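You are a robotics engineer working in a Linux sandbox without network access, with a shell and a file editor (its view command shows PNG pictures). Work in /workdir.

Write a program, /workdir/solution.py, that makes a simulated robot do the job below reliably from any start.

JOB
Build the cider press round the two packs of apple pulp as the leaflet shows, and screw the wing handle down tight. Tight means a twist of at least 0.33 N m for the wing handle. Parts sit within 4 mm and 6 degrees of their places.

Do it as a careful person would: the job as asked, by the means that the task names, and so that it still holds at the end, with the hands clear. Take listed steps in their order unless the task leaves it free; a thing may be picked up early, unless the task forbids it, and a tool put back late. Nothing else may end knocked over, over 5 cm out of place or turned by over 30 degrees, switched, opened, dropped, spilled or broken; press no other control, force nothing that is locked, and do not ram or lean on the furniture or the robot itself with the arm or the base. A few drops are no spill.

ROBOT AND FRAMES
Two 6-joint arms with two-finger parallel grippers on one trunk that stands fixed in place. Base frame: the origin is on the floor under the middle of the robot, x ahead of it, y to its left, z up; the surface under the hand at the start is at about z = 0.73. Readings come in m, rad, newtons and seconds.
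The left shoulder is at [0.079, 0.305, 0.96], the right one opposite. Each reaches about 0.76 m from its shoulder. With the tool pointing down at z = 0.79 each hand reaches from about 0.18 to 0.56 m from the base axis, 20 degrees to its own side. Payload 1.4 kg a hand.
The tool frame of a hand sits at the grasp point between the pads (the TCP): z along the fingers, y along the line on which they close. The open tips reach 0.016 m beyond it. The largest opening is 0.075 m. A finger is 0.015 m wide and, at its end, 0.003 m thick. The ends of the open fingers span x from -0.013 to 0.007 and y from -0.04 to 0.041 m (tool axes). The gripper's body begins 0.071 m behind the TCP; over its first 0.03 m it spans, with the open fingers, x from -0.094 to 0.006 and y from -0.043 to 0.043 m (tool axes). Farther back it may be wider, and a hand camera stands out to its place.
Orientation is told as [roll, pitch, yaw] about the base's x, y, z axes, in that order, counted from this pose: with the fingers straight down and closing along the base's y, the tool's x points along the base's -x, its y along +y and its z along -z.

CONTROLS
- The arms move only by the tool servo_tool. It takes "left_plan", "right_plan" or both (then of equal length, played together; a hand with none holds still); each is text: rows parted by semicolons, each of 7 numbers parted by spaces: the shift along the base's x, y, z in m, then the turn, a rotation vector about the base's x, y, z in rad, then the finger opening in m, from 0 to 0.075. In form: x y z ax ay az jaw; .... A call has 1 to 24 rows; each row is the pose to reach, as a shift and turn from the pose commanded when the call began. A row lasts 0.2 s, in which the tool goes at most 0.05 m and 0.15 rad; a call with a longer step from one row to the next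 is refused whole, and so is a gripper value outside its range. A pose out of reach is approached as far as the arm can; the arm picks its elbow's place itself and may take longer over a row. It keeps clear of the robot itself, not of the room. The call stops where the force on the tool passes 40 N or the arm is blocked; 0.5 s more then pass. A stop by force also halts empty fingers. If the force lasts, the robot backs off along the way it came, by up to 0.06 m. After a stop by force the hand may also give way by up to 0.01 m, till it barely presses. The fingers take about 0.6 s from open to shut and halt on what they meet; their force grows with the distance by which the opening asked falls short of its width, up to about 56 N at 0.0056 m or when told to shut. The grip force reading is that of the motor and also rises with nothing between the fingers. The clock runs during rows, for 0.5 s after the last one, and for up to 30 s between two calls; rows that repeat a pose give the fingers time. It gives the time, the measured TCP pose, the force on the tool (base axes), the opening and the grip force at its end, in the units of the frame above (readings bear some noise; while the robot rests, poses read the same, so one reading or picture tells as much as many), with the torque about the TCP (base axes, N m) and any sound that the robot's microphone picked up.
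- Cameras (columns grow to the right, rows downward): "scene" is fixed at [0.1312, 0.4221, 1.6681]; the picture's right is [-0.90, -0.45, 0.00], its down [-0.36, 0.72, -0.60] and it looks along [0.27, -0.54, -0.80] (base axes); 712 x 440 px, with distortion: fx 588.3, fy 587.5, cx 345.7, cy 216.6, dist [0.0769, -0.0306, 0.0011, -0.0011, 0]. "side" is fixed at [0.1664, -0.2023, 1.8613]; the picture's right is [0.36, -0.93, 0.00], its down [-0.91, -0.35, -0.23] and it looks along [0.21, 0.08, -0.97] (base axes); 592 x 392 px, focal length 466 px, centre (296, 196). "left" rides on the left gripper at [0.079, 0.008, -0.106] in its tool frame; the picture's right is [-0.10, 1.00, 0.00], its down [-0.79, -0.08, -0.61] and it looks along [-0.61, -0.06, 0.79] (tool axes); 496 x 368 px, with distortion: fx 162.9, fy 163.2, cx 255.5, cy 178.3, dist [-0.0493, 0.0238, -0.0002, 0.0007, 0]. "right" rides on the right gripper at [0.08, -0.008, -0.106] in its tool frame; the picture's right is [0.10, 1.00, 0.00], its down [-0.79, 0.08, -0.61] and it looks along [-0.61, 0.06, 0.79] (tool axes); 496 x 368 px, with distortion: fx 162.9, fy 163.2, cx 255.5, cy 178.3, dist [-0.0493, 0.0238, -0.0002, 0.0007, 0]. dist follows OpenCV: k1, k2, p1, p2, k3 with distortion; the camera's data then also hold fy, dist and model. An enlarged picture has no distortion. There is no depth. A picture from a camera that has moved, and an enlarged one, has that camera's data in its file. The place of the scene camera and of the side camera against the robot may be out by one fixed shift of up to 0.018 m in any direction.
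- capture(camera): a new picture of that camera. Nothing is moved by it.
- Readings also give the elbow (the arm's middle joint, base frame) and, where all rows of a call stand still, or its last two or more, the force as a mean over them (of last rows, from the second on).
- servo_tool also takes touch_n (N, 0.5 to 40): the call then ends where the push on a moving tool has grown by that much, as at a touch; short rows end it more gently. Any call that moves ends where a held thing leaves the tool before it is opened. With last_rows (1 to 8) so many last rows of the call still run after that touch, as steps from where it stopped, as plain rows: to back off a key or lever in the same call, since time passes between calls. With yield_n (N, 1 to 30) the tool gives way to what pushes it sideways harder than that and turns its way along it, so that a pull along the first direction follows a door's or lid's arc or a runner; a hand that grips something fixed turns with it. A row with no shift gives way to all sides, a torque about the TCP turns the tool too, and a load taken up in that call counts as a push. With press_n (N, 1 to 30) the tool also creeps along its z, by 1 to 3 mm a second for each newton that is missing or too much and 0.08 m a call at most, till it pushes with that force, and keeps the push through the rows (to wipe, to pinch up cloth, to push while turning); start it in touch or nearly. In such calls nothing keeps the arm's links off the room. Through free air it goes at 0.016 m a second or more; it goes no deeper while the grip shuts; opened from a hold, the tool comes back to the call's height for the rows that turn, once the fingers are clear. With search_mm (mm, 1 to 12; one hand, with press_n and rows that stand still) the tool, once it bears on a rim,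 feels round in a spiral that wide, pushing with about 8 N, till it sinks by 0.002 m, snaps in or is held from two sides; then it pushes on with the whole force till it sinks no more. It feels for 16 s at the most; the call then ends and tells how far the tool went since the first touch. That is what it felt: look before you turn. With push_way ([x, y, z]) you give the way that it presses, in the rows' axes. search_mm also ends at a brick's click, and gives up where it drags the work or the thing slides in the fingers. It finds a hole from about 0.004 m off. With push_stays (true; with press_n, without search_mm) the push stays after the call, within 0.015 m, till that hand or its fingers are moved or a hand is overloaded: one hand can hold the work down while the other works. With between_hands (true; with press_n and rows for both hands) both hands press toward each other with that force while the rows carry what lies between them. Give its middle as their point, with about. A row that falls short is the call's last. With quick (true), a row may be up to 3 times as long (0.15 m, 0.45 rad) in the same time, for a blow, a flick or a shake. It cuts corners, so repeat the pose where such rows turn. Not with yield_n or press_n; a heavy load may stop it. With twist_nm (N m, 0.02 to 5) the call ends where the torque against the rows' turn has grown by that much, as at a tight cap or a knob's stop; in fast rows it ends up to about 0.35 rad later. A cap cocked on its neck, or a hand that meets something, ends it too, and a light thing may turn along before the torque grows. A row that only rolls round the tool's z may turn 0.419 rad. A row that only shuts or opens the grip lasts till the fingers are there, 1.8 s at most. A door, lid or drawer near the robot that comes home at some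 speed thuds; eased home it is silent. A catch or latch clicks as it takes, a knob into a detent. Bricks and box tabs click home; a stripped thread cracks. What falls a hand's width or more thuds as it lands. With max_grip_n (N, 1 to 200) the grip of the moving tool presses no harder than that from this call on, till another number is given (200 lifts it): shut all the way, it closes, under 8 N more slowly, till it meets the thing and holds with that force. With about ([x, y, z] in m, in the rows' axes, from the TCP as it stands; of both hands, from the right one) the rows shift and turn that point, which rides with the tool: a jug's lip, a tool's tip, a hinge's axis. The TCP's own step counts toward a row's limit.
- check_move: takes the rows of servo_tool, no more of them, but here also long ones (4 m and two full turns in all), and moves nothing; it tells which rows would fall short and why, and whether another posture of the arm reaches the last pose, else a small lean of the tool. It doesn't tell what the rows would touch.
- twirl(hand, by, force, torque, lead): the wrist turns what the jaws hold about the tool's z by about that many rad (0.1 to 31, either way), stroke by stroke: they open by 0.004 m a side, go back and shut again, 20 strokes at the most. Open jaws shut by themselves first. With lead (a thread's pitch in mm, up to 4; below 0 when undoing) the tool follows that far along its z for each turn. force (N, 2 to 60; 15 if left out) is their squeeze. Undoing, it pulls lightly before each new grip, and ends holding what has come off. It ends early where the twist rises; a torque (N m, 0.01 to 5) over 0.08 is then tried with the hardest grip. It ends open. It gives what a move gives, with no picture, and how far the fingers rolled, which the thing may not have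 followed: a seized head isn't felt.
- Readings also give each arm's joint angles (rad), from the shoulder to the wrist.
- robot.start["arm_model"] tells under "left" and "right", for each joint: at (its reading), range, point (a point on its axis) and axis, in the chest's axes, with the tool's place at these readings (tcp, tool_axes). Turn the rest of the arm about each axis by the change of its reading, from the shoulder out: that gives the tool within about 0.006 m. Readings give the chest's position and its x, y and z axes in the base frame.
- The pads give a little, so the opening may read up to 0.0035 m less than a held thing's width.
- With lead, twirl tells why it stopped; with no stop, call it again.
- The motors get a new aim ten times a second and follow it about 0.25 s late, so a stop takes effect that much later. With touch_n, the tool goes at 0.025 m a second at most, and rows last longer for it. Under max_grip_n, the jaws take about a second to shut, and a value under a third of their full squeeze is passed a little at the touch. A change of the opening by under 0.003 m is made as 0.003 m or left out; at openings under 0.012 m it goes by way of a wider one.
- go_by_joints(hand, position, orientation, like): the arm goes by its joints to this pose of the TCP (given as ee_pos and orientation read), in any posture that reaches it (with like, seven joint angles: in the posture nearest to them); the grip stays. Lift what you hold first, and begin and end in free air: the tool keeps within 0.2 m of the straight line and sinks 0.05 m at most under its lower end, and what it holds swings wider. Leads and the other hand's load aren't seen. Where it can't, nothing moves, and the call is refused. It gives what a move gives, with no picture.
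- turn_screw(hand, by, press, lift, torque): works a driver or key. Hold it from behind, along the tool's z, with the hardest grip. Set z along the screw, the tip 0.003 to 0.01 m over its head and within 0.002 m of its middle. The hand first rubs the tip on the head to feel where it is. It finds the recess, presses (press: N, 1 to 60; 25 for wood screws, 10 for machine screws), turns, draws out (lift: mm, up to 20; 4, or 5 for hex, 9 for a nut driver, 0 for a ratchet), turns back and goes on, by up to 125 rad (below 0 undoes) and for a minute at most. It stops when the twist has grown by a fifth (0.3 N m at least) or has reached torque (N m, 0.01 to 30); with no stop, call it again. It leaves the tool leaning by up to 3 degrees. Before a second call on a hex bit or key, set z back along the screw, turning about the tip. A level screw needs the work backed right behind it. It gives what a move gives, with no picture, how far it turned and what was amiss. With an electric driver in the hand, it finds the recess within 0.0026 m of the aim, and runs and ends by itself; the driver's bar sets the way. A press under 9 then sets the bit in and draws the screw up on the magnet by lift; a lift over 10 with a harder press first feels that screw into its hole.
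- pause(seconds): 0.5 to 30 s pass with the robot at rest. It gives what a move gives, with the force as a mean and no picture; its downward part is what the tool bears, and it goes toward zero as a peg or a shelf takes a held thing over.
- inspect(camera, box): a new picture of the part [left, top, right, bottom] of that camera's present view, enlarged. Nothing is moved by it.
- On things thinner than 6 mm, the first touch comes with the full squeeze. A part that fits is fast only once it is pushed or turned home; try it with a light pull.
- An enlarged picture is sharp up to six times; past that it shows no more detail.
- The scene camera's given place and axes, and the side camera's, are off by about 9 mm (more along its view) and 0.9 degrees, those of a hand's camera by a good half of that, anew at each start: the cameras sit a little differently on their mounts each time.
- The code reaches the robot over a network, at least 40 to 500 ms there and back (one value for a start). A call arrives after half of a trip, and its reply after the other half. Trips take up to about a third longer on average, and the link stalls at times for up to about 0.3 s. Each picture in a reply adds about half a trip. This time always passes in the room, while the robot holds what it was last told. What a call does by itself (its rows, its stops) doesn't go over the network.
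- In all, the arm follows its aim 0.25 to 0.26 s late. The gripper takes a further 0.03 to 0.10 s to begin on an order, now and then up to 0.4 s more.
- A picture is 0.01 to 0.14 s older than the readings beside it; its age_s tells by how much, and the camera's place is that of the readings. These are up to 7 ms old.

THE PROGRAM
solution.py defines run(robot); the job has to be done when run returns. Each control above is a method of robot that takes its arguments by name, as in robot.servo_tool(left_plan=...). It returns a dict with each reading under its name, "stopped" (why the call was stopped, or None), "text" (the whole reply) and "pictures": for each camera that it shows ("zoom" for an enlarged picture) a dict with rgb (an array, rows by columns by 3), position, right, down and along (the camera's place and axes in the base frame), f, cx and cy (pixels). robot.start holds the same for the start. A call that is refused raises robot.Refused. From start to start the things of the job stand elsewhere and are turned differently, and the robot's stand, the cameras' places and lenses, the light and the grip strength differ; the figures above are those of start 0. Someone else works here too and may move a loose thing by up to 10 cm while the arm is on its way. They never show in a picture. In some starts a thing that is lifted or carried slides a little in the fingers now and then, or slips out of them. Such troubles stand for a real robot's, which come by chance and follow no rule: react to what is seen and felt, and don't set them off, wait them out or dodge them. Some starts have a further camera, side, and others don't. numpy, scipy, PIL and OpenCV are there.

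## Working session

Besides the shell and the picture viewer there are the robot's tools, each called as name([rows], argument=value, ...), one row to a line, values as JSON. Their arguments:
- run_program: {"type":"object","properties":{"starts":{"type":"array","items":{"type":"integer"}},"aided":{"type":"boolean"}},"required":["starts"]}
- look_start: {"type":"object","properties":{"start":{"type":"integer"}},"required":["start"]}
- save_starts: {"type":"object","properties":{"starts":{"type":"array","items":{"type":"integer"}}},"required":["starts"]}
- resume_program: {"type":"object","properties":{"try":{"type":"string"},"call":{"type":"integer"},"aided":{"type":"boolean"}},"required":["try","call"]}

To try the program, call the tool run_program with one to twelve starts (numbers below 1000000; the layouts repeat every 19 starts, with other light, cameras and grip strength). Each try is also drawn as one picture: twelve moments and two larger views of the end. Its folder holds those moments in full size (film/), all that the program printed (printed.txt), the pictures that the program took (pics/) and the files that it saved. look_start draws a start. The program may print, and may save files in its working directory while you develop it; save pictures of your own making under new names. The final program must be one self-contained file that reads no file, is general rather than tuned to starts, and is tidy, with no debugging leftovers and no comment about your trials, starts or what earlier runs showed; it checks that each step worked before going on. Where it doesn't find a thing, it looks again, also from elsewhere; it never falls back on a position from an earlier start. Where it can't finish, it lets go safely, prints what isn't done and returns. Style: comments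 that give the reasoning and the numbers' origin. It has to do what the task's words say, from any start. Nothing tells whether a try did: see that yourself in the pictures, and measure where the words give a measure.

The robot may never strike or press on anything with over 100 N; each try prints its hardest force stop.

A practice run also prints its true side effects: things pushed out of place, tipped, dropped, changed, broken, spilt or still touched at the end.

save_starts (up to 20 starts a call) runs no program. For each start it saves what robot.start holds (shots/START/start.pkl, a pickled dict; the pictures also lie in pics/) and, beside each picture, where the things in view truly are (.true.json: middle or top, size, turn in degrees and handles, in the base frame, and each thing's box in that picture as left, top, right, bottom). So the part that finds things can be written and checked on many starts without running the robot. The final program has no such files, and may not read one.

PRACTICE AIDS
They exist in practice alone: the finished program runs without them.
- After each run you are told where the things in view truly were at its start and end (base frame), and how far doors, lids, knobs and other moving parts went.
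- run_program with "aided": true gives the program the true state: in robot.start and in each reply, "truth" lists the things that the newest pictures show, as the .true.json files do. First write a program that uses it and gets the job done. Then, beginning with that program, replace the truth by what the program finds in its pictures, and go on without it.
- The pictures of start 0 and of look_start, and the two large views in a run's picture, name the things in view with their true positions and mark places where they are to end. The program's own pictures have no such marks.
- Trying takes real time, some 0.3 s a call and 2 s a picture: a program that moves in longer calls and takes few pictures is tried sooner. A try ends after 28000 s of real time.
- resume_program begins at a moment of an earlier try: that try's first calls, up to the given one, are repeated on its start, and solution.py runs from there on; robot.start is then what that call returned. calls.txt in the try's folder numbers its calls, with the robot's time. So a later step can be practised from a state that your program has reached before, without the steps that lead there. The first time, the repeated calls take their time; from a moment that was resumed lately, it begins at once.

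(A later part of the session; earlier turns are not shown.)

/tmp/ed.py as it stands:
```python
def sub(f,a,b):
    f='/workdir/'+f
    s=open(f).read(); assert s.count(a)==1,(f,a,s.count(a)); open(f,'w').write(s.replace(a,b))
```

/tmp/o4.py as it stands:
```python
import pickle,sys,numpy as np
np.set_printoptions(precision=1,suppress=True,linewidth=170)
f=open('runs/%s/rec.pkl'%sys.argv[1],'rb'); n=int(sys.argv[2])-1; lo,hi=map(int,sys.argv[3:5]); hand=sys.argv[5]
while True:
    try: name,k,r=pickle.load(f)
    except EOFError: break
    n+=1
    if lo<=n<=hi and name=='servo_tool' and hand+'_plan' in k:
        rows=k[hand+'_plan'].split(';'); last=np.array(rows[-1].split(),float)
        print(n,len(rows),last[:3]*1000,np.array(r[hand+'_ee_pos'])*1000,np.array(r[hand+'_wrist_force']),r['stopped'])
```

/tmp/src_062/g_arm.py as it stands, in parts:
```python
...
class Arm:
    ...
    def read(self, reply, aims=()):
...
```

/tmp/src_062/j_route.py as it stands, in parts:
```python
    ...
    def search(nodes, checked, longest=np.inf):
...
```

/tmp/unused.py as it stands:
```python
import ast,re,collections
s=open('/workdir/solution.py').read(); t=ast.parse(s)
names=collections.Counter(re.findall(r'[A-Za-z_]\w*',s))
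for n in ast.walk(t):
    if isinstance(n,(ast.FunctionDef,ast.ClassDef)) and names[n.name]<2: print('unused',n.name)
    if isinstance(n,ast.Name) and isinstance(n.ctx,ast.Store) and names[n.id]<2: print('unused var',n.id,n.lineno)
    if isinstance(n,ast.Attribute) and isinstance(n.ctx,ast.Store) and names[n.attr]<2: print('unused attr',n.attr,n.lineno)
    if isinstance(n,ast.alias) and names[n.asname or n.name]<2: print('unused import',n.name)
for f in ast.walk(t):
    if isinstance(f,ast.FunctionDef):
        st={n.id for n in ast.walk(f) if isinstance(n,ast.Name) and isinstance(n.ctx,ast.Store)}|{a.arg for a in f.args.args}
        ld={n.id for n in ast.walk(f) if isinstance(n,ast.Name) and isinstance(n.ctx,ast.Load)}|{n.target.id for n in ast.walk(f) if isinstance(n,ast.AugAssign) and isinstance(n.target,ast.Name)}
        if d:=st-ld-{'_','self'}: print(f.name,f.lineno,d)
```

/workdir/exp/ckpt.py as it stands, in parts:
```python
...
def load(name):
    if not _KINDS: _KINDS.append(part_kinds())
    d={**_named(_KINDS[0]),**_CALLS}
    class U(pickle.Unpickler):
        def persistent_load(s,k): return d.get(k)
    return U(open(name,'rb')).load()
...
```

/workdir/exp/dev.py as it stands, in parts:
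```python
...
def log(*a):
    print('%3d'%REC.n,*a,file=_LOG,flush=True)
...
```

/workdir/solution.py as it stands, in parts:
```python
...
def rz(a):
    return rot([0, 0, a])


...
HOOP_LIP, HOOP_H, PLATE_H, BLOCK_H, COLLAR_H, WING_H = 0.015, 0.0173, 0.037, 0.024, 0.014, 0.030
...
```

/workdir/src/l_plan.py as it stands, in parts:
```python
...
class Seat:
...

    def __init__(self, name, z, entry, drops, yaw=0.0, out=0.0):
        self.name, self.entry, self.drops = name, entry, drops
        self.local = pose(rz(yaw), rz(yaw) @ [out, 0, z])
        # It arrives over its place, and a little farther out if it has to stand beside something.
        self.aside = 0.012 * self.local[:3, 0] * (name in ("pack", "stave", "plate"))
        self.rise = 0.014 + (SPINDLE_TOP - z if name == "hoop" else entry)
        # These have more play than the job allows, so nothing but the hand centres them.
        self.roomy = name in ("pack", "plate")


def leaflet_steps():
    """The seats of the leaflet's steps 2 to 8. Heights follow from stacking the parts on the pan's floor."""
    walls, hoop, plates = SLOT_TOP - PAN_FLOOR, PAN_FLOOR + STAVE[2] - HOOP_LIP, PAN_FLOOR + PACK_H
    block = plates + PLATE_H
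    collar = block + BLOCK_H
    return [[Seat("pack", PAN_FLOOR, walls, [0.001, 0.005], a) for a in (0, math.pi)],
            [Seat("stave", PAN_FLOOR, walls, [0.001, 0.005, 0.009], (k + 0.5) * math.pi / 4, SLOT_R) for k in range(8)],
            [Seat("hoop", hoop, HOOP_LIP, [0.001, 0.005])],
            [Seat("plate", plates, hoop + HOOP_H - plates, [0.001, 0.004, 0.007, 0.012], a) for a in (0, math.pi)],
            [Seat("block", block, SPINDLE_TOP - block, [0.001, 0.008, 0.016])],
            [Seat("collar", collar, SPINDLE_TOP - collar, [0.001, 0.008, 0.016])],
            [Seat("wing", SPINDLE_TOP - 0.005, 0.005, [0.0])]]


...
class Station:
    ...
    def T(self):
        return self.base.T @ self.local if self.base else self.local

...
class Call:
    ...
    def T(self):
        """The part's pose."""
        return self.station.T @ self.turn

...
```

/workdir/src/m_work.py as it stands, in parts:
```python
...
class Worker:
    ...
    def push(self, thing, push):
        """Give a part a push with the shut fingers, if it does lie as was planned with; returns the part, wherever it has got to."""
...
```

```bash
cd /workdir && W=140 ./lg 063 'PLAN stave -2|PLAN stave 112|TROUBLE|REVIEW|SEATED plate|aligned|WING (push|tight)' | cut -c1-130; python3 /tmp/tr1.py 063_start94 | grep true | cut -c1-100; python3 - <<'E'
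import pickle
f=open('/workdir/runs/063_start94/rec.pkl','rb'); n=218; last={}
while True:
    try: name,k,r=pickle.load(f)
    except EOFError: break
    n+=1; T=r.get('truth') or []
    if isinstance(T,dict): T=T.get('things',T)
    for t in T:
        if n>640 and (t['name'] in('press pan',) or ('plate' in t['name'] and abs(t['centre'][2]-0.872)<0.001)):
            key=(t['name'],t['centre'][0]>0.545); v=(t['centre'][:2],t['yaw'])
            if last.get(key)!=v: last[key]=v; print(n,t['name'],v)
E
cat /tmp/play.txt | grep -c . ; grep -E "NONE|END|SLOT|Error" /tmp/play.txt
```

```text
219 PLAN stave -22 left w42 z98: [0.5  0.34] e37 o22 d0 c0.0 > [0.51 0.13] e37 o22 d1 c1.3 SEAT  8s
251 PLAN stave -22 right w11 z106: [0.51 0.13] e7 o22 d0 c0.3 > [0.59 0.05] e7 o22 d1 c0.2 SEAT  2s
392 PLAN stave 112 left w11 z98: [0.56 0.35] e67 o22 d0 c0.6 > [0.51 0.13] e67 o6 d9 c1.5 SEAT  2s
488 TROUBLE no free way for the left arm held False gap 63.9 at [0.604 0.44  0.795] t 857.4
504 TROUBLE  rating 0.85 stave 5 [0.603 0.44  0.797] [ 0.   -0.01  1.  ]
504 TROUBLE hunted stave moved [1.9 1.1 1.9] to [0.606 0.441 0.797] up [-0.08 -0.    1.  ] t 915.1
637 aligned off [ 0.7 -0.2  9.7] [-0.1  -0.07  0.11] F [0.3 0.  0.4] aim-read [ 1.1 -0.2  0.9] gap 59.1 t 1154.0
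641 SEATED plate [ 0.7 -0.2 -0.7] [-0.43  0.06 -0.18] t 1157.9
662 aligned off [0.4 0.3 1.6] [ 0.11  0.4  -0.06] F [-0.5  0.9  0.1] aim-read [ 2.4 -0.5  1. ] gap 59.1 t 1199.3
666 SEATED plate [-0.  -0.2 -0.8] [ 0.4  -0.1  -0.12] t 1203.2
670 REVIEW plate moved [ 0.1 -0.5 -0.2] sigma [0.2 0.2 0.2]
670 SEATED plate [ 0.7 -0.7 -0.8] [-0.43 -0.13 -0.26] t 1211.9
670 SEATED plate [ 0.7 -0.7 -0.8] [-0.43 -0.13 -0.26] t 1211.9
672 REVIEW plate moved [ 0.  -0.2 -0. ] sigma [0.1 0.2 0.2]
672 SEATED plate [-0.   0.1 -0.9] [ 0.36 -0.02 -0.19] t 1211.9
672 SEATED plate [-0.   0.1 -0.9] [ 0.36 -0.02 -0.19] t 1211.9
825 WING push left [ 0.37 -0.17 -0.91] [-0.78 -0.59 -0.2 ] point [-13.3   4.4   7.4] dir [0.27 0.96]
846 WING tight True
0       true pack +1 [2.5 0.2 0. ] yaw -1 tilt 0 start
0       true pack -1 [-0.9 -0.3  0. ] yaw +0 tilt 0 start
418       true plate +1 [ 0.1 -0.7 11. ] yaw +0 tilt 1 servo_tool
419       true plate +1 [ 1.1 -0.8  0. ] yaw +0 tilt 0 servo_tool
442       true plate -1 [-0.3  0.7  7. ] yaw +0 tilt 1 servo_tool
443       true plate -1 [-0.3  0.7  3. ] yaw +0 tilt 1 servo_tool
444       true plate -1 [-0.3 -0.3  0. ] yaw +0 tilt 0 servo_tool
539       true pack +1 [ 1.5 -0.7  0. ] yaw -1 tilt 0 servo_tool
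539       true pack -1 [-0.9  0.7  0. ] yaw +0 tilt 0 servo_tool
539       true plate +1 [ 1.1 -1.8  0. ] yaw -1 tilt 0 servo_tool
539       true plate -1 [-0.3  0.7  0. ] yaw +0 tilt 0 servo_tool
543       true pack -1 [-0.9 -0.3  0. ] yaw +0 tilt 0 servo_tool
544       true pack -1 [-1.9  0.8  0. ] yaw +0 tilt 0 servo_tool
544       true plate +1 [ 1.1 -2.8  0. ] yaw +0 tilt 0 servo_tool
544       true plate -1 [-0.3  1.7  0. ] yaw +0 tilt 0 servo_tool
597       true pack +1 [ 1.5 -1.7  0. ] yaw -1 tilt 0 servo_tool
622       true plate -1 [-1.3  1.7  0. ] yaw -1 tilt 0 servo_tool
623       true plate +1 [ 1.  -3.7  0. ] yaw -1 tilt 0 servo_tool
623       true plate -1 [-0.3  1.7  0. ] yaw -1 tilt 0 servo_tool
625       true plate -1 [-1.3  1.7  0. ] yaw -1 tilt 0 servo_tool
641 press pan ([0.529, 0.067], -89.0)
641 half round plate ([0.572, 0.067], -89.0)
663 half round plate ([0.512, 0.067], 91.0)
758 half round plate ([0.572, 0.066], -90.0)
758 half round plate ([0.512, 0.066], 91.0)
763 half round plate ([0.572, 0.065], -89.0)
763 half round plate ([0.512, 0.065], 91.0)
817 half round plate ([0.512, 0.065], 90.0)
836 half round plate ([0.572, 0.065], -90.0)
841 half round plate ([0.513, 0.065], 90.0)
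842 half round plate ([0.572, 0.064], -90.0)
842 half round plate ([0.512, 0.065], 90.0)
844 half round plate ([0.513, 0.065], 90.0)
105
    -67 l 0.0>1.3 SLOT157 12s | r 0.1>0.1  5s
ValueError: too many values to unpack (expected 2)
ValueError: too many values to unpack (expected 2)
ValueError: too many values to unpack (expected 2)
    -23 l 0.0>1.3 SLOT112 9s | r 0.2>0.2  2s
```

```bash
cd /workdir && cat > /tmp/tr3.py <<'E'
# course of packs and plates against the ring of staves (whose mean is less rounded than the pan's figure)
import pickle,sys,numpy as np,re
e=lambda a:np.exp(1j*np.radians(a))
for run in sys.argv[1:]:
    print('==',run); f=open('runs/%s/rec.pkl'%run,'rb'); L=open('runs/%s/log.txt'%run).read().splitlines(); n=int(L[0].split()[0]) -1 if run.startswith('063') else -1
    last=None; ev=[]
    while True:
        try: name,k,r=pickle.load(f)
        except EOFError: break
        n+=1; T=r.get('truth') or []
        if isinstance(T,dict): T=T.get('things',T)
        P=lambda nm,z:np.array([complex(*t['centre'][:2])*1000 for t in T if nm in t['name'] and abs(t['centre'][2]-z)<0.003])
        st,pl,pk=P('stave',.817),P('plate',.872),P('pack',.807); pan=[t for t in T if t['name']=='press pan']
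        if len(st)<8 or len(pl)<2 or not pan: continue
        sp=st.mean(); a=pan[0]['yaw']+90; a+=np.degrees(np.angle((-(((st-sp)/e(a))**8)).mean()))/8
        v=np.array([sp,a,*[p-np.sign(p.real)*R for G,R in((pl,29.6),(pk,28.2)) for p in sorted((G-sp)/e(a),key=lambda p:-p.real)]])
        if last is None or len(v)==len(last) and np.abs(v-last).max()>0.6: last=v; ev.append((n,'   spindle %.1f %.1f yaw %.1f  '%(sp.real,sp.imag,a)+' '.join('(%.1f %.1f)'%(p.real,p.imag) for p in v[2:])))
    ev+=[(int(l.split()[0])+.5,l.split(' ',1)[1][:70]) for l in L if re.search(r'^ *\d+ (SEATED (block|collar|wing)|WING (push|tight|cranked))',l)]
    for n,s in sorted(ev): print(int(n),s.strip()[:110])
E
python3 /tmp/tr3.py 063_start94 062_start99 062_start100 062_start96
```

```text
== 063_start94
663 spindle 541.6 67.4 yaw 1.0  (0.8 -0.9) (-0.0 0.1) (2.2 0.1) (0.6 0.1)
701 SEATED block [ 0.3  0.7 -0.1] [ 0.52  0.24 -0.05] t 1258.4
727 SEATED collar [ 0.2  0.6 -0.1] [-0.34  0.1  -0.  ] t 1304.7
758 spindle 541.6 67.0 yaw 0.8  (0.8 -1.4) (-0.0 -0.6) (1.2 -0.4) (0.6 -0.6)
762 spindle 541.6 67.0 yaw 0.8  (0.8 -1.4) (-0.0 -0.6) (1.2 -0.4) (0.6 0.4)
763 spindle 541.6 66.9 yaw 0.9  (0.7 -2.3) (-0.1 -1.4) (1.2 -0.3) (1.6 -0.5)
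772 SEATED wing [-0.2 -0.3 -0.6] [-0.03 -0.54 -2.42] t 1400.1
794 WING cranked, stopped False expect yaw -91
816 spindle 541.6 66.9 yaw 0.9  (0.7 -2.3) (-0.1 -1.4) (1.2 -1.3) (1.6 -0.5)
821 WING cranked, stopped True expect yaw 75
825 WING push left [ 0.37 -0.17 -0.91] [-0.78 -0.59 -0.2 ] point [-13.3
841 spindle 541.6 66.9 yaw 0.9  (0.7 -2.3) (0.9 -1.4) (1.2 -1.3) (1.6 -0.5)
842 spindle 541.6 66.9 yaw 0.9  (0.7 -3.3) (-0.1 -1.4) (1.2 -1.3) (1.6 -0.5)
844 spindle 541.6 66.9 yaw 0.9  (0.7 -3.3) (0.9 -1.4) (1.2 -1.3) (1.6 -0.5)
846 WING tight True
== 062_start99
824 spindle 536.8 26.4 yaw 6.8  (-1.1 0.2) (0.5 -0.9) (1.3 0.1) (1.0 -2.2)
860 SEATED block [-0.6  0.   0.2] [-0.38  0.04 -0.2 ] t 1370.4
958 SEATED collar [ 0.2  0.5 -0. ] [ 0.77  0.26 -0.21] t 1534.1
997 SEATED wing [-0.3 -0.5 -0.3] [ 0.12 -0.18 -0.06] t 1605.6
1014 WING cranked, stopped False expect yaw 119
1037 WING cranked, stopped False expect yaw -172
1062 WING cranked, stopped True expect yaw -97
1066 WING push right [ 0.53  0.37 -0.77] [-0.63 -0.44 -0.64] point [-7.2  3
1079 spindle 536.8 26.4 yaw 6.8  (-1.2 -0.7) (0.5 -0.9) (1.3 0.1) (1.0 -2.2)
1084 spindle 536.8 26.4 yaw 6.8  (-0.2 -0.9) (0.5 -0.9) (1.3 0.1) (1.0 -2.2)
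1085 spindle 536.8 26.4 yaw 6.8  (-0.2 -0.9) (1.5 -1.0) (1.3 0.1) (1.0 -2.2)
1088 WING tight True
== 062_start100
556 spindle 473.5 -8.1 yaw -11.5  (0.3 1.1) (0.5 0.3) (-0.5 1.7) (1.2 -0.3)
557 spindle 473.5 -8.1 yaw -11.5  (0.3 1.1) (0.5 0.3) (-0.5 1.7) (1.0 0.7)
601 SEATED block [-0.9  0.8 -0.3] [0.14 0.49 0.3 ] t 1010.3
628 SEATED collar [ 0.2  0.4 -0. ] [ 0.27 -0.17  0.01] t 1053.3
665 SEATED wing [ 0.1 -0.5 -0.2] [ 0.37  0.19 -1.65] t 1126.8
677 spindle 473.5 -8.1 yaw -11.5  (0.3 1.1) (0.5 0.3) (-0.5 1.7) (1.2 -0.3)
688 WING cranked, stopped False expect yaw -104
712 spindle 473.5 -8.1 yaw -11.5  (0.3 1.1) (0.5 0.3) (-0.3 0.7) (1.2 -0.3)
715 WING cranked, stopped True expect yaw -98
719 WING push right [ 0.43  0.31 -0.85] [-0.81 -0.27 -0.51] point [-7.2  3
728 spindle 473.5 -8.1 yaw -11.5  (0.5 0.1) (0.5 0.3) (-0.3 0.7) (1.2 -0.3)
729 spindle 473.5 -8.1 yaw -11.5  (0.5 0.1) (1.4 0.5) (-0.3 0.7) (1.2 -0.3)
734 spindle 473.5 -8.1 yaw -11.5  (0.5 0.1) (1.6 -0.5) (-0.3 0.7) (1.2 -0.3)
741 WING tight True
== 062_start96
577 spindle 434.0 -4.4 yaw 10.1  (-0.3 -0.8) (0.1 -0.4) (1.1 -0.8) (0.8 0.2)
615 spindle 434.0 -4.4 yaw 10.1  (-0.1 0.2) (0.1 -0.4) (1.1 -0.8) (0.8 0.2)
618 SEATED block [ 0.2  1.  -0.3] [-0.56 -0.33  0.07] t 971.5
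643 spindle 434.0 -4.4 yaw 10.1  (-0.3 -0.8) (0.1 -0.4) (1.1 -0.8) (0.8 0.2)
646 spindle 434.0 -4.4 yaw 10.1  (-0.1 0.2) (0.1 -0.4) (1.1 -0.8) (0.8 0.2)
652 SEATED collar [ 0.4 -0.2 -0.4] [-0.92  0.14  0.27] t 1021.3
683 spindle 434.0 -4.4 yaw 10.1  (-0.1 0.2) (0.1 -0.4) (1.1 -0.8) (1.6 -1.0)
692 SEATED wing [-0.4 -0.1 -0.9] [  0.3   -0.08 -14.34] t 1097.0
715 WING cranked, stopped False expect yaw -105
738 spindle 434.0 -4.4 yaw 10.1  (-0.3 -0.8) (0.1 -0.4) (1.1 -0.8) (1.6 -1.0)
743 WING cranked, stopped True expect yaw -89
747 WING push right [ 0.5   0.4  -0.77] [-0.6  -0.47 -0.64] point [-7.2  3
754 spindle 434.0 -4.4 yaw 10.1  (-0.3 -0.8) (1.0 -0.6) (1.1 -0.8) (1.6 -1.0)
767 WING tight True
```

```bash
cd /workdir && cat src/n_wing.py
```

```text
# ----------------------------------------------------------- the wing handle
class Handle:
    """Screws the wing handle down, once its thread has taken.

    No arm can stand upright over the spindle to spin it. So the shut fingers push a wing round
    like a crank till it bears on the collar, and then push it near its end with a known force.
    """

    TIP = np.array([-0.005, 0, 0.001])    # the place on the shut fingers that bears on a wing's upper edge
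    RADII = np.array([0.036, 0.030])    # of its round, along the fingers' width and across; between hub and wing tip
    DRAG, LIMIT = 2.7, 6.0    # N on a wing: what the free thread takes, and what shows that the handle bears
    # 15 N at 0.04 m make 0.6 N m. With 3 N lost in the joints and the touch 4 mm farther in it is still 0.43, for 0.33 asked.
    LEVER, FORCE = 0.04, 15

    def __init__(self, worker, wing):
        self.worker, self.cell, self.wing = worker, worker.cell, wing
        self.under = [t for t in self.cell.things if t.name in ("block", "collar")]

    def gap(self):
        return self.wing.T[2, 3] - max(apply(t.T, t.shape.corners)[:, 2].max() for t in self.under)

    def locate(self):
        """Measure the handle's height and turn, which the fingers may not have left as they felt it."""
        cell, wing = self.cell, self.wing
        pts = patch(wing.T[:3, 3] - 0.04 * UP, 0.05, 0.05, 0.075)
        for _ in range(3):
            with cell.all_views(pts, [cell.pan, *self.under]) as shots:
                local = pose(rz(yaw_of(wing.local)), wing.local[2, 3] * UP)
                wing.reset(cell.pan, local, spread6([0.5, 0.5, 1.5], [0.7, 0.7, 10]))
                cell.choose_turn(wing, shots, range(0, 180, 30))
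                fits = cell.reconcile(wing, shots)
            if support(fits) > 0.4:
                return
            arm = cell.arms["left" if wing.T[1, 3] > 0 else "right"]
            vantage(cell, arm, pts, self.worker.scout.before[arm])
        raise Trouble("the wing handle is not to be seen on the spindle")

    def round_of(self, way, tilt, angles, z):
        """Tool poses with TIP at `angles` round the spindle; the fingers lean by `tilt` toward the azimuth `way`."""
        R, angles = rz(way) @ ry(-tilt) @ TOOL_DOWN, np.asarray(angles)
        radii = np.hypot(self.RADII[0] * np.cos(angles - way), self.RADII[1] * np.sin(angles - way))
        tips = np.c_[radii * np.cos(angles), radii * np.sin(angles), np.broadcast_to(z, len(angles))]
        return shifted(pose(R, [*self.cell.pan.T[:2, 3], 0] - R @ self.TIP), tips)

    def choose_round(self, z):
        """The arm, azimuth and lean for cranking. The fingers are a wedge that stands evenly at a lean of 16 degrees."""
        cell, choices = self.cell, []
        for arm, aside, tilt in itertools.product(cell.arms.values(), (0, -20, 20), range(16, 50, 4)):
            out = self.wing.T[:3, 3] - arm.foot[:3, 3]
            way = math.atan2(out[1], out[0]) + aside * DEG
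            tools = self.round_of(way, tilt * DEG, np.arange(8) * math.pi / 4, z)
            q, reserve = arm.solve(np.vstack([tools, shifted(tools, 0.03 * UP)]))
            if reserve.min() > 0.1 and arm.room(q, 0, cell.obstacles(skip=[self.wing]), 0.005).min() > 0.002:
                choices.append((tilt + 0.1 * abs(aside) + 150 * max(0, 0.35 - reserve.min()), arm, way, tilt * DEG, q))
        if not choices:
            raise Trouble("no arm reaches round the spindle")
        return min(choices, key=lambda choice: choice[0])[1:]

    def crank(self, most):
        """Push a wing round by up to `most` rad; returns whether it has come to a stop."""
        cell, wing, axis = self.cell, self.wing, self.cell.pan.T[:3, 3]
        level, left = wing.T[2, 3] + WING_H - 0.004, self.gap() / PITCH * 2 * math.pi
        arm, way, tilt, postures = self.choose_round(level)
        self.worker.make_room(arm, postures, apply(wing.T, wing.shape.corners))
        self.worker.set_fingers(arm, 0)
        # The fingers go in 55 degrees behind a wing, and touch it at about 22.
        start = angle = yaw_of(wing.T) + 112 * DEG
        entry, touch = self.round_of(way, tilt, [start + 33 * DEG, start], level)
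        travel(cell, arm, shifted(entry, 0.03 * UP))
        arm.settle(entry, 0.002)
        arm.line(touch, 0.008)
        arm.trim, force = np.zeros(6), self.DRAG
        while start - angle < most and force < self.LIMIT:
            # Short steps where the collar may be near, as a stopped wing builds up 1 N for each 10 degrees.
            near_end = start - angle > left - 3
            angles = angle - np.arange(1, 3 if near_end else 7) * 12.5 * DEG
            tools = self.round_of(way, tilt, angles, level - PITCH * (start - angles) / (2 * math.pi))
            # The push is put into the aims, and some of it downward, or the fingers would ride up and over.
            pushes = [force * (rz(a) @ [0, -1, -0.4]) for a in angles]
            arm.move([arm.aim_for(T, push, self.TIP) for T, push in zip(tools, pushes)], 0.012)
            tip, wanted = apply(arm.T, self.TIP) - axis, apply(tools[-1], self.TIP) - axis
            lag = wrap(math.atan2(tip[1], tip[0]) - angles[-1])
            # The arm gives 5 to 10 mm a newton; half of that is made up at a time, so that it doesn't hunt.
            angle, force = angles[-1] + lag, max(1.0, force + 60 * lag * norm(wanted[:2]))
            if tip[2] > wanted[2] + 0.008 or abs(norm(tip[:2]) - norm(wanted[:2])) > 0.012:
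                force = 0.0
                break
        arm.line(self.round_of(way, tilt, [angle + 15 * DEG], apply(arm.T, self.TIP)[2])[0], 0.008)
        arm.line(shifted(arm.T, 0.04 * UP))
        wing.local = screwed(wing.local, np.zeros(3), [start - angle])[0]
        return force >= self.LIMIT

    def choose_push(self):
        """The arm and the tool's pose for pushing a wing, the place on the fingers that bears on it, and that wing's frame.

        The frame has x along the wing, so that the push goes along -y. The narrower the touch, the surer is
        its lever, and the nearer to the fingertips, the less it tends to ride up.
        """
        cell, choices = self.cell, []
        pts = np.vstack([finger.edges[finger.edges[:, 2] > -0.01, :3] for finger in FINGERS.values()])
        for arm, half, tilt, roll in itertools.product(cell.arms.values(), (90, 270), range(8, 60, 8), range(-90, 91, 15)):
            frame = pose(rz(yaw_of(self.wing.T) + half * DEG), self.wing.T[:3, 3])
            out = frame[:3, 3] - arm.foot[:3, 3]
            R = rz(math.atan2(out[1], out[0])) @ ry(-tilt * DEG) @ rz(roll * DEG) @ TOOL_DOWN
            # The fingertips go 13 mm below the top of the wing, which is 11 mm thick and has rounded edges.
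            along, ahead, above = ((pts - 0.016 * UP) @ R.T @ frame[:3, :3]).T
            lead = (above < 0.011) & (ahead < ahead[above < 0.011].min() + 0.002)
            point = pts[lead].mean(0)
            tool = pose(R, apply(frame, [self.LEVER, 0.0055, WING_H - 0.013 + above[lead].mean()]) - R @ point)
            q, reserve = arm.solve(shifted(tool, np.array([[0, 0.015, 0.03], [0, 0.015, 0], [0, -0.015, 0]]) @ frame[:3, :3].T))
            if (reserve.min() > 0.1 and arm.room(q, 0, cell.obstacles(skip=[self.wing]), 0.005).min() > 0.002
                    and arm.room(q[:2], 0, [(self.wing.shape, self.wing.T)], 0.005).min() > 0.003):
                cost = 100 * np.ptp(along[lead]) + 50 * abs(above[lead].mean() - 0.003) + 8 * max(0, 0.45 - reserve.min())
                choices.append((cost, arm, tool, point, frame))
        if not choices:
            raise Trouble("no arm can push the wing handle")
        return min(choices, key=lambda choice: choice[0])[1:]

    def tighten(self):
        """Push a wing ever harder, following it as it yields; returns whether it has stood the full force."""
        cell, wing = self.cell, self.wing
        arm, tool, point, frame = self.choose_push()
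        before = shifted(tool, 0.015 * frame[:3, 1])
        self.worker.make_room(arm, arm.solve(shifted(before, [0 * UP, 0.03 * UP]))[0], apply(wing.T, wing.shape.corners))
        self.worker.set_fingers(arm, 0)
        travel(cell, arm, shifted(before, 0.03 * UP))
        arm.settle(before, 0.002)
        arm.line(tool, 0.008)
        arm.trim, steer, tight, angle = np.zeros(6), np.zeros(3), False, 0.0
        touch = apply(inv(frame) @ tool, point)
        for force in range(2, self.FORCE + 4):
            now = frame @ pose(rz(-angle))
            # Pressing down as well keeps the fingers on the wing, and the pan on its feet.
            push = now[:3, :3] @ (force * np.array([0, -1, -0.3]) + steer)
            arm.move([arm.aim_for(shifted(tool, apply(now, touch) - apply(frame, touch)), push, point)], 0.012)
            astray, behind, above = apply(inv(now) @ arm.T, point) - touch
            # A seated handle yields a degree for each newton; 8 mm is twelve.
            if max(abs(astray), -behind, above) > 0.008:
                break
            angle -= behind / self.LEVER
            steer -= 120 * np.array([astray, 0, above])
            if tight := force >= self.FORCE and arm.force @ now[:3, 1] > self.FORCE - 4:
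                break
        arm.move([arm.aim_for(arm.T)], 0.012)
        arm.line(shifted(arm.T, 0.008 * now[:3, 1]), 0.008)
        arm.line(shifted(arm.T, 0.04 * UP))
        wing.local = screwed(wing.local, np.zeros(3), [angle])[0]
        return tight

    def screw_down(self):
        stopped = tight = False
        for _ in range(14):
            self.locate()
            if stopped and self.gap() < 0.0015:
                if tight:
                    return
                stopped = tight = self.tighten()
            else:
                stopped, tight = self.crank(min(self.gap() / PITCH + 0.6, 2.2) * 2 * math.pi), False
        raise Trouble("the wing handle won't come tight")
```

```bash
cd /workdir && cat > /tmp/tr4.py <<'E'
import pickle,sys,numpy as np,re,glob
e=lambda a:np.exp(1j*np.radians(a)); D=[]; np.set_printoptions(precision=1,suppress=True,linewidth=170)
for d in sorted(glob.glob('runs/0[3-9]*_start*')):
    try: f=open(d+'/rec.pkl','rb'); L=open(d+'/log.txt').read().splitlines()
    except: continue
    if not any('WING tight True' in l for l in L) or not any('SEATED plate' in l for l in L): continue
    n=int(L[0].split()[0])-1 if int(L[0].split()[0])>100 else -1; S=[]
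    while True:
        try: name,k,r=pickle.load(f)
        except EOFError: break
        n+=1; T=r.get('truth') or []
        if not T and n>5 and not S and 'truth' not in r: break
        if isinstance(T,dict): T=T.get('things',T)
        P=lambda nm,z:np.array([complex(*t['centre'][:2])*1000 for t in T if nm in t['name'] and abs(t['centre'][2]-z)<0.003])
        st,pl,pk=P('stave',.817),P('plate',.872),P('pack',.807); pan=[t for t in T if t['name']=='press pan']
        if len(st)<8 or len(pl)<2 or len(pk)<2 or not pan: continue
        sp=st.mean(); a=pan[0]['yaw']+90; a+=np.degrees(np.angle((-(((st-sp)/e(a))**8)).mean()))/8
        S.append((n,np.array([p-np.sign(p.real)*R for G,R in((pl,29.6),(pk,28.2)) for p in sorted((G-sp)/e(a),key=lambda p:-p.real)])))
    if not S: continue
    at=lambda pat:[v for n,v in S if n<=[int(l.split()[0]) for l in L if re.search(pat,l)][-1]][-1]
    a,b,c,z=at('PLAN block'),at('PLAN wing'),at('WING push '),S[-1][1]; D.append([b-a,c-b,z-c,z]); push=[l for l in L if 'WING push ' in l][-1]
    print(d[5:],'wing on',(c-b).view(float)[:4],'tighten',(z-c).view(float)[:4],'end',np.abs(z),push[push.index('dir'):])
D=np.array(D)
for k,nm in enumerate(('block,collar','wing on','tighten','end')): print(nm,'mean',D[:,k].view(float).mean(0),'sd',D[:,k].view(float).std(0))
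E
python3 /tmp/tr4.py; grep -c . /tmp/play.txt; grep -E "NONE|END|SLOT|Error" /tmp/play.txt
```

```text
060_start100 wing on [ 0.2 -1.   0.   0. ] tighten [0.2 0.  0.2 0.1] end [1.6 0.8 1.3 2.6] dir [-0.81  0.58]
060_start102 wing on [0. 0. 0. 0.] tighten [ 1.1 -0.1  0.2  0.9] end [0.8 1.2 2.7 1.9] dir [-0.21  0.98]
060_start103 wing on [-0.4 -0.9 -0.4 -0.7] tighten [0.  0.  0.1 1. ] end [1.6 0.2 1.3 1.6] dir [-0.34  0.94]
060_start85 wing on [1.1 0.3 0.1 0.1] tighten [-0.1  0.1 -0.1 -0.1] end [0.4 2.  0.2 1.5] dir [0. 1.]
060_start87 wing on [-0.2 -0.7  0.8 -1.2] tighten [0. 0. 0. 0.] end [2.2 2.8 1.4 2.3] dir [-0.8   0.61]
060_start99 wing on [ 0.1  0.   0.1 -0.1] tighten [ 0.9 -1.1  0.   0. ] end [1.9 2.9 0.7 2.6] dir [0.1 1. ]
062_start100 wing on [0. 0. 0. 0.] tighten [ 0.2 -1.   1.2 -0.8] end [0.5 1.7 0.8 1.2] dir [0.33 0.94]
062_start85 wing on [ 0.9  0.2 -0.1  0.3] tighten [ 0.1 -1.1  1.  -0.1] end [0.1 0.4 0.9 2.2] dir [0.03 1.  ]
062_start96 wing on [-0.2 -1.   0.   0. ] tighten [ 0.   0.   1.  -0.2] end [0.8 1.2 1.4 1.9] dir [0.17 0.98]
062_start97 wing on [-0.   0.2  0.1 -0.9] tighten [0.  0.  0.9 1.1] end [1.2 0.5 1.9 1.2] dir [-0.67  0.74]
062_start99 wing on [0. 0. 0. 0.] tighten [ 0.9 -1.1  1.  -0.1] end [0.9 1.9 1.3 2.4] dir [0.06 1.  ]
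063_start94 wing on [-0.  -1.5 -0.  -1.5] tighten [-0. -1.  1. -0.] end [3.4 1.7 1.8 1.6] dir [0.27 0.96]
block,collar mean [ 0.   0.1 -0.  -0.  -0.   0.  -0.  -0. ] sd [0.1 0.3 0.  0.  0.  0.  0.  0. ]
wing on mean [ 0.1 -0.4  0.  -0.3 -0.2 -0.1  0.2 -0.3] sd [0.4 0.6 0.3 0.6 0.4 0.5 0.4 0.5]
tighten mean [ 0.3 -0.4  0.5  0.2  0.1 -0.1  0.   0.1] sd [0.4 0.5 0.5 0.5 0.3 0.3 0.1 0.3]
end mean [-0.3 -0.9  0.9 -0.9  0.6  0.2  0.5 -0.2] sd [0.7 1.  0.6 0.9 0.8 1.  1.3 1.5]
105
    -67 l 0.0>1.3 SLOT157 12s | r 0.1>0.1  5s
ValueError: too many values to unpack (expected 2)
ValueError: too many values to unpack (expected 2)
ValueError: too many values to unpack (expected 2)
    -23 l 0.0>1.3 SLOT112 9s | r 0.2>0.2  2s
```

```bash
cd /workdir && awk '$1>=727 && $1<=772' runs/063_start94/log.txt | grep -E "PLAN|lower|started|in hand" | cut -c1-150; python3 /tmp/o4.py 063_start94 219 752 767 right; python3 /tmp/o4.py 063_start94 219 752 767 left; grep -B3 -A3 ValueError /tmp/play.txt | head -30; pgrep -f d94c | wc -l
```

```text
727 PLAN wing 0 left w30 z22: [ 0.33 -0.09] e66 o22 d0 c0.0 > [0.53 0.07] e52 o22 d0 c0.0 SEAT  13s
739 in hand [ 0.8 -0.1 -1.1] [0.44 0.26 0.3 ] 
743 in hand [ 1.1 -0.1 -1.2] [ 0.82 -0.66  0.51] 
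751 in hand [ 0.9 -0.2 -1.8] [ 0.91 -0.76  0.67] 
757 lower from off [-0.7  0.   9.6] [-0.21  0.17 -0.  ] F [-1.1  0.6 -2.1] aim-read [ 5.5 -1.5 15.6] gap 28.9 t 1371.2
761 lower to -1 True off [ 0.3 -1.7  2.9] [-0.43 -0.07  0.12] F [ 0.2 -0.9 -1.7] aim-read [ 3.4 -2.3 12. ] gap 28.7 t 1379.7
761 lower from off [ 0.3 -1.7  2.9] [-0.43 -0.07  0.12] F [ 0.2 -0.9 -1.7] aim-read [ 3.4 -2.3 12. ] gap 28.7 t 1379.7
763 lower to -1 True off [ 0.3 -2.2  0.2] [-0.82  0.05  0.11] F [ 3.1 -1.5  0. ] aim-read [ 3.6 -1.6  9.7] gap 28.7 t 1382.5
767 WING started [ -0.   -4.1 209.9] stroke 89.6
752 3 [ 0.2  0.5 -3.2] [539.3  57.2 984.8] [ 2.2 -1.4 -1.5] None
753 3 [-0.2  0.4  4.2] [539.2  58.  986.5] [ 0.   0.3 -2.8] None
754 3 [-0.1 -0.8  1.6] [538.7  57.  989.8] [-0.8  1.2 -2.8] None
755 3 [ 0.2  0.3 -1.8] [538.9  56.8 989.9] [ 1.7 -0.3 -1.8] None
756 3 [ 0.2  0.5 -1.8] [538.2  57.9 985.7] [ 1.2 -0.8 -1.5] None
757 3 [ 1.  -0.1  2.7] [539.4  57.7 988.8] [-1.1  0.6 -2.1] None
758 7 [ -0.2   0.5 -12.1] [540.4  58.5 981.6] [ 0.  -0.2 -2.3] None
759 3 [ 0.2  0.2 -3. ] [540.8  58.5 980.7] [ 2.2 -2.3 -0.4] None
760 10 [ -6.1   1.8 -12.8] [540.3  57.8 980. ] [ 0.9 -0.4  1.1] None
761 6 [ 5.8 -1.9 17.7] [541.2  59.1 982.1] [ 0.2 -0.9 -1.7] None
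762 3 [ 0.3  0.5 -1.9] [540.4  57.1 980.9] [ 3.1 -2.8 -1. ] None
763 3 [-0.2 -0.7 -3. ] [541.2  58.2 979.1] [ 3.1 -1.5  0. ] None
764 6 [ -8.9   3.1 -23.2] [540.8  57.7 977.5] [-3.   1.4  0.1] None
765 24 [ 1.7  3.1 -5.4] [541.3  59.8 971.5] [-9.4  2.1 -1.1] None
766 3 [ 0.1  0.  -0.1] [541.1  58.9 971.5] [-1.7 -0.5  0.4] None
767 10 [ 6.5 -7.7 24.7] [541.1  58.5 972.7] [-5.5  1.9 -4.8] None
  File "/tmp/d94c.py", line 7, in <module>
    w,steps=load(f); c=w.cell
    ^^^^^^^
ValueError: too many values to unpack (expected 2)
052_start89 [-23, -113, 68, -67, 112, -158, 23, 158] > [-23, -113, 68, -67, 112, -158, 23, 158]
    -23 l 0.0>0.3  1s
    -113 l 0.0>0.1  6s
--
  File "/tmp/d94c.py", line 7, in <module>
    w,steps=load(f); c=w.cell
    ^^^^^^^
ValueError: too many values to unpack (expected 2)
Traceback (most recent call last):
  File "/tmp/d94c.py", line 7, in <module>
    w,steps=load(f); c=w.cell
    ^^^^^^^
ValueError: too many values to unpack (expected 2)
052_start93 [-67, -113, 112, -23, 68, 23, 158, -158] > [-67, -113, 112, -23, 68, 23, 158, -158]
    -67 r 0.1>0.3  3s
    -113 r 0.0>0.3  7s
0
```

```bash
cd /workdir && python3 - <<'E'
import pickle,numpy as np
f=open('/workdir/runs/063_start94/rec.pkl','rb'); n=218; last=None
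while True:
    try: name,k,r=pickle.load(f)
    except EOFError: break
    n+=1; T=r.get('truth') or []
    if isinstance(T,dict): T=T.get('things',T)
    if 750<=n<=775 or n>=838:
        g=lambda nm:' '.join('%d,%d,%d/%d'%(*np.round(np.array(t['centre'])*1000),t['tilt']) for t in T if nm in t['name'])
        v=' | '.join(g(nm) for nm in('pan','pack','plate','hoop','block','collar'))
        if v!=last and T: last=v; print(n,v)
E
```

```text
750 529,67,838/0 | 514,67,807/0 572,68,807/0 | 572,67,872/0 512,67,872/0 | 542,67,882/0 | 542,68,903/0 | 542,67,922/0
758 529,67,838/0 | 514,66,807/0 571,67,807/0 | 572,66,872/0 512,66,872/0 | 542,67,882/0 | 542,66,903/0 | 542,66,922/0
762 529,67,838/0 | 514,67,807/0 571,67,807/0 | 572,66,872/0 512,66,872/0 | 542,67,882/0 | 542,67,903/0 | 542,67,922/0
763 529,67,838/0 | 515,66,807/0 571,67,807/0 | 572,65,872/0 512,65,872/0 | 543,66,882/0 | 542,66,903/0 | 542,67,922/0
838 529,67,838/0 | 515,66,807/0 571,66,807/0 | 572,65,872/0 512,65,872/0 | 543,66,881/0 | 542,66,903/0 | 542,66,922/0
841 529,67,838/0 | 515,66,807/0 571,66,807/0 | 572,65,872/0 513,65,872/0 | 543,67,881/0 | 542,66,903/0 | 542,66,922/0
842 529,67,838/0 | 515,66,807/0 571,66,807/0 | 572,64,872/0 512,65,872/0 | 543,67,881/0 | 542,66,903/0 | 542,66,922/0
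844 529,67,838/0 | 515,66,807/0 571,66,807/0 | 572,64,872/0 513,65,872/0 | 543,67,881/0 | 542,66,903/0 | 543,66,922/0
```

```bash
cd /workdir && python3 - <<'E'
exec(open('/tmp/ed.py').read())
sub('src/l_plan.py','''drops, yaw=0.0, out=0.0):''','''drops, yaw=0.0, out=0.0, left=0.0):''')
sub('src/l_plan.py','''rz(yaw) @ [out, 0, z])''','''rz(yaw) @ [out, left, z])''')
sub('src/l_plan.py','''    collar = block + BLOCK_H
''','''    collar = block + BLOCK_H
    # Screwing down drags the far plate clockwise by about 0.8 mm, so it is set that much the other way.
    sides = ((0, 0.0008), (math.pi, 0))
''')
sub('src/l_plan.py','''[0.001, 0.004, 0.007, 0.012], a) for a in (0, math.pi)],''','''[0.001, 0.004, 0.007, 0.012], a, 0, left) for a, left in sides],''')
E
./mk.sh final && python3 /tmp/unused.py; awk 'length>140{print FILENAME":"FNR": "length}' src/*.py; diff <(cat /tmp/src_059/*.py) solution.py | grep '^>' | cut -c3- | head -150; rm -rf /tmp/src_064; cp -r src /tmp/src_064; cp solution.py /tmp/final_064.py; md5sum solution.py
```

```text
merit 1629 {'q'}
        self.kind, self.seat = kind, None    # the seat that it has been fitted in
        for other in [t for t in cell.things if t.name in WEIGHTS and not t.seat and not attempt]:
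    def __init__(self, name, z, entry, drops, yaw=0.0, out=0.0, left=0.0):
        self.local = pose(rz(yaw), rz(yaw) @ [out, left, z])
        # These have more play than the job allows, so nothing but the hand centres them.
        self.roomy = name in ("pack", "plate")
    # Screwing down drags the far plate clockwise by about 0.8 mm, so it is set that much the other way.
    sides = ((0, 0.0008), (math.pi, 0))
            [Seat("plate", plates, hoop + HOOP_H - plates, [0.001, 0.004, 0.007, 0.012], a, 0, left) for a, left in sides],
def goal(cell, thing, seat, obstacles, leeway=False, tolls=0.0):
    sort, turns = Station, None
def empty_slots(cell, stave, obstacles):
    """Stations in the pan's slots, at which one hand may leave a stave for the other."""
    staves = [(t.shape, t.T) for t in cell.things if t.name == "stave"]
    slots = [goal(cell, stave, seat, obstacles, tolls=1.2) for seat in leaflet_steps()[1]]
    return [slot for slot in slots if room([(stave.shape, slot.T[None])], staves, 0.001)[0] > 0]


        if stops and seat.name == "stave":
            # The grooves may be out of an arm's reach or roll; on its end alone a stave falls if it leans by 4 degrees.
            between += empty_slots(cell, things[0], obstacles) + rests(cell, things[0], obstacles, UP, (0.0,), 3.0)
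    staves = [t for t in cell.things if t.name == "stave"]
    stave, order, left = staves[0], [], list(seats)
    # An arm that hardly reaches the rack had better do its share while there are slots to hand over in.
    tolls = {arm: min(3.0, *(source(cell, t).table(arm).min() for t in staves)) for arm in cell.arms.values()}
            costs.append(min((station.costs(arm) + stave.kind.costs).min() + toll for arm, toll in tolls.items()))
        self.cell, self.scout, self.width, self.misfits = cell, scout, 0.0, {}
                elif seat and seat.roomy:
                    self.centre(call)
    def centre(self, call):
        """See that the held part ends its way down right over its place.

        The joints' friction draws it aside by a millimetre or two, but much alike
        each time; so it is lifted and lowered again with the aim set against that.
        """
        arm, foot, height, steer = call.arm, call.arm.held.shape.middle * [1, 1, 0], call.drop - 0.001, np.zeros(3)
        if arm.held.name == "pack":
            # It has to stand before the aim is relieved of its weight, or it would swing aside; friction takes 3 mm of this.
            height = -0.005
            arm.line(call.tool(height * UP), 0.004)
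        for enough in (0.0009, 0.0011, 0.0013, 0.0016, 0.002):
            miss = (apply(arm.held.T, foot) - apply(call.T, foot)) * [1, 1, 0]
            if norm(miss) < enough:
                break
            steer = np.clip(steer - 0.7 * miss, -0.003, 0.003)
            for z in (call.drop + 0.005, height):
                arm.line(call.tool(steer + z * UP), 0.004)

        # Relieved of the weight, the arm would spring up; but a plate is light, and a new aim would spoil its centring.
        if thing.name != "plate":
            arm.move([arm.aim_for(arm.T) @ inv(before) @ arm.aim], 0.008)
        # Where nothing bounds the part, it may lie farther off than it is seen.
        shift = norm(thing.middle - apply(place, thing.shape.middle)) + 0.0007 * seat.roomy
        return max(shift / 0.004, turn / (6 * DEG))
    def whereabouts(self, thing, enough=0.0007):
        there = self.shows(thing, cell.pan, thing.shape.middle, enough, wider=True) and norm(thing.middle - was) < 0.02
    def fill(self, seat, part=None):
        """Bring a part to a seat, by as many legs and tries as it takes; `part` is one that has been put there before."""
        cell, near_misses = self.cell, 0
        for attempt in itertools.count():
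            misfit = self.misfit(part, seat) if part else np.inf
            near_misses += misfit < 2
            # The cameras may be out by a fifth of what is allowed, but each new try is a risk, too.
            if misfit < 0.75 + 0.05 * near_misses or near_misses > 3 or attempt == 24:
                break
            loose = sorted((t for t in cell.things if t.name == seat.name and not t.seat), key=lambda t: t is not part)
        self.misfits[seat], part.seat = misfit, seat
    def review(self, seats):
        """Look at a step's parts again with the hands out of the way, before the next step covers them; put right what is off."""
        cell = self.cell
        for _ in range(3):
            parts = [t for t in cell.things if t.seat in seats]
            for arm in cell.arms.values():
                with contextlib.suppress(Trouble):
                    park(cell, arm, np.vstack([apply(t.T, t.shape.corners) for t in parts]))
            for part in parts:
                # Its neighbour, or the hand that brought that, may have nudged it.
                part.loosen(spread6([2, 2, 0], [0, 0, 2]), pose(None, part.middle))
                seat, part.seat = part.seat, None
                seen = self.whereabouts(part, 0.0004)
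                moved = self.misfit(seen, seat) >= 0.8
                self.fill(seat, seen)
                if moved:
                    break
            else:
                return

            if seats[0].roomy:
                worker.review(seats)
            elif part.name == "wing":
    if doubtful := [seat.name for seat, misfit in worker.misfits.items() if misfit > 1]:
        print("Perhaps a little beyond 4 mm or 6 degrees from its place: " + ", ".join(doubtful))
5ba92dca10a28c2bbc8918853bdd7aab  solution.py
```

```bash
cd /workdir; md5sum solution.py /tmp/final_064.py; ls runs | tail -20; wc solution.py
```

```text
5ba92dca10a28c2bbc8918853bdd7aab  solution.py
5ba92dca10a28c2bbc8918853bdd7aab  /tmp/final_064.py
060_start102
060_start103
060_start85
060_start87
060_start99
061_start100
061_start102
061_start103
061_start87
061_start94
061_start96
061_start97
061_start99
062_start100
062_start85
062_start94
062_start96
062_start97
062_start99
063_start94
  3414  23968 183280 solution.py
```

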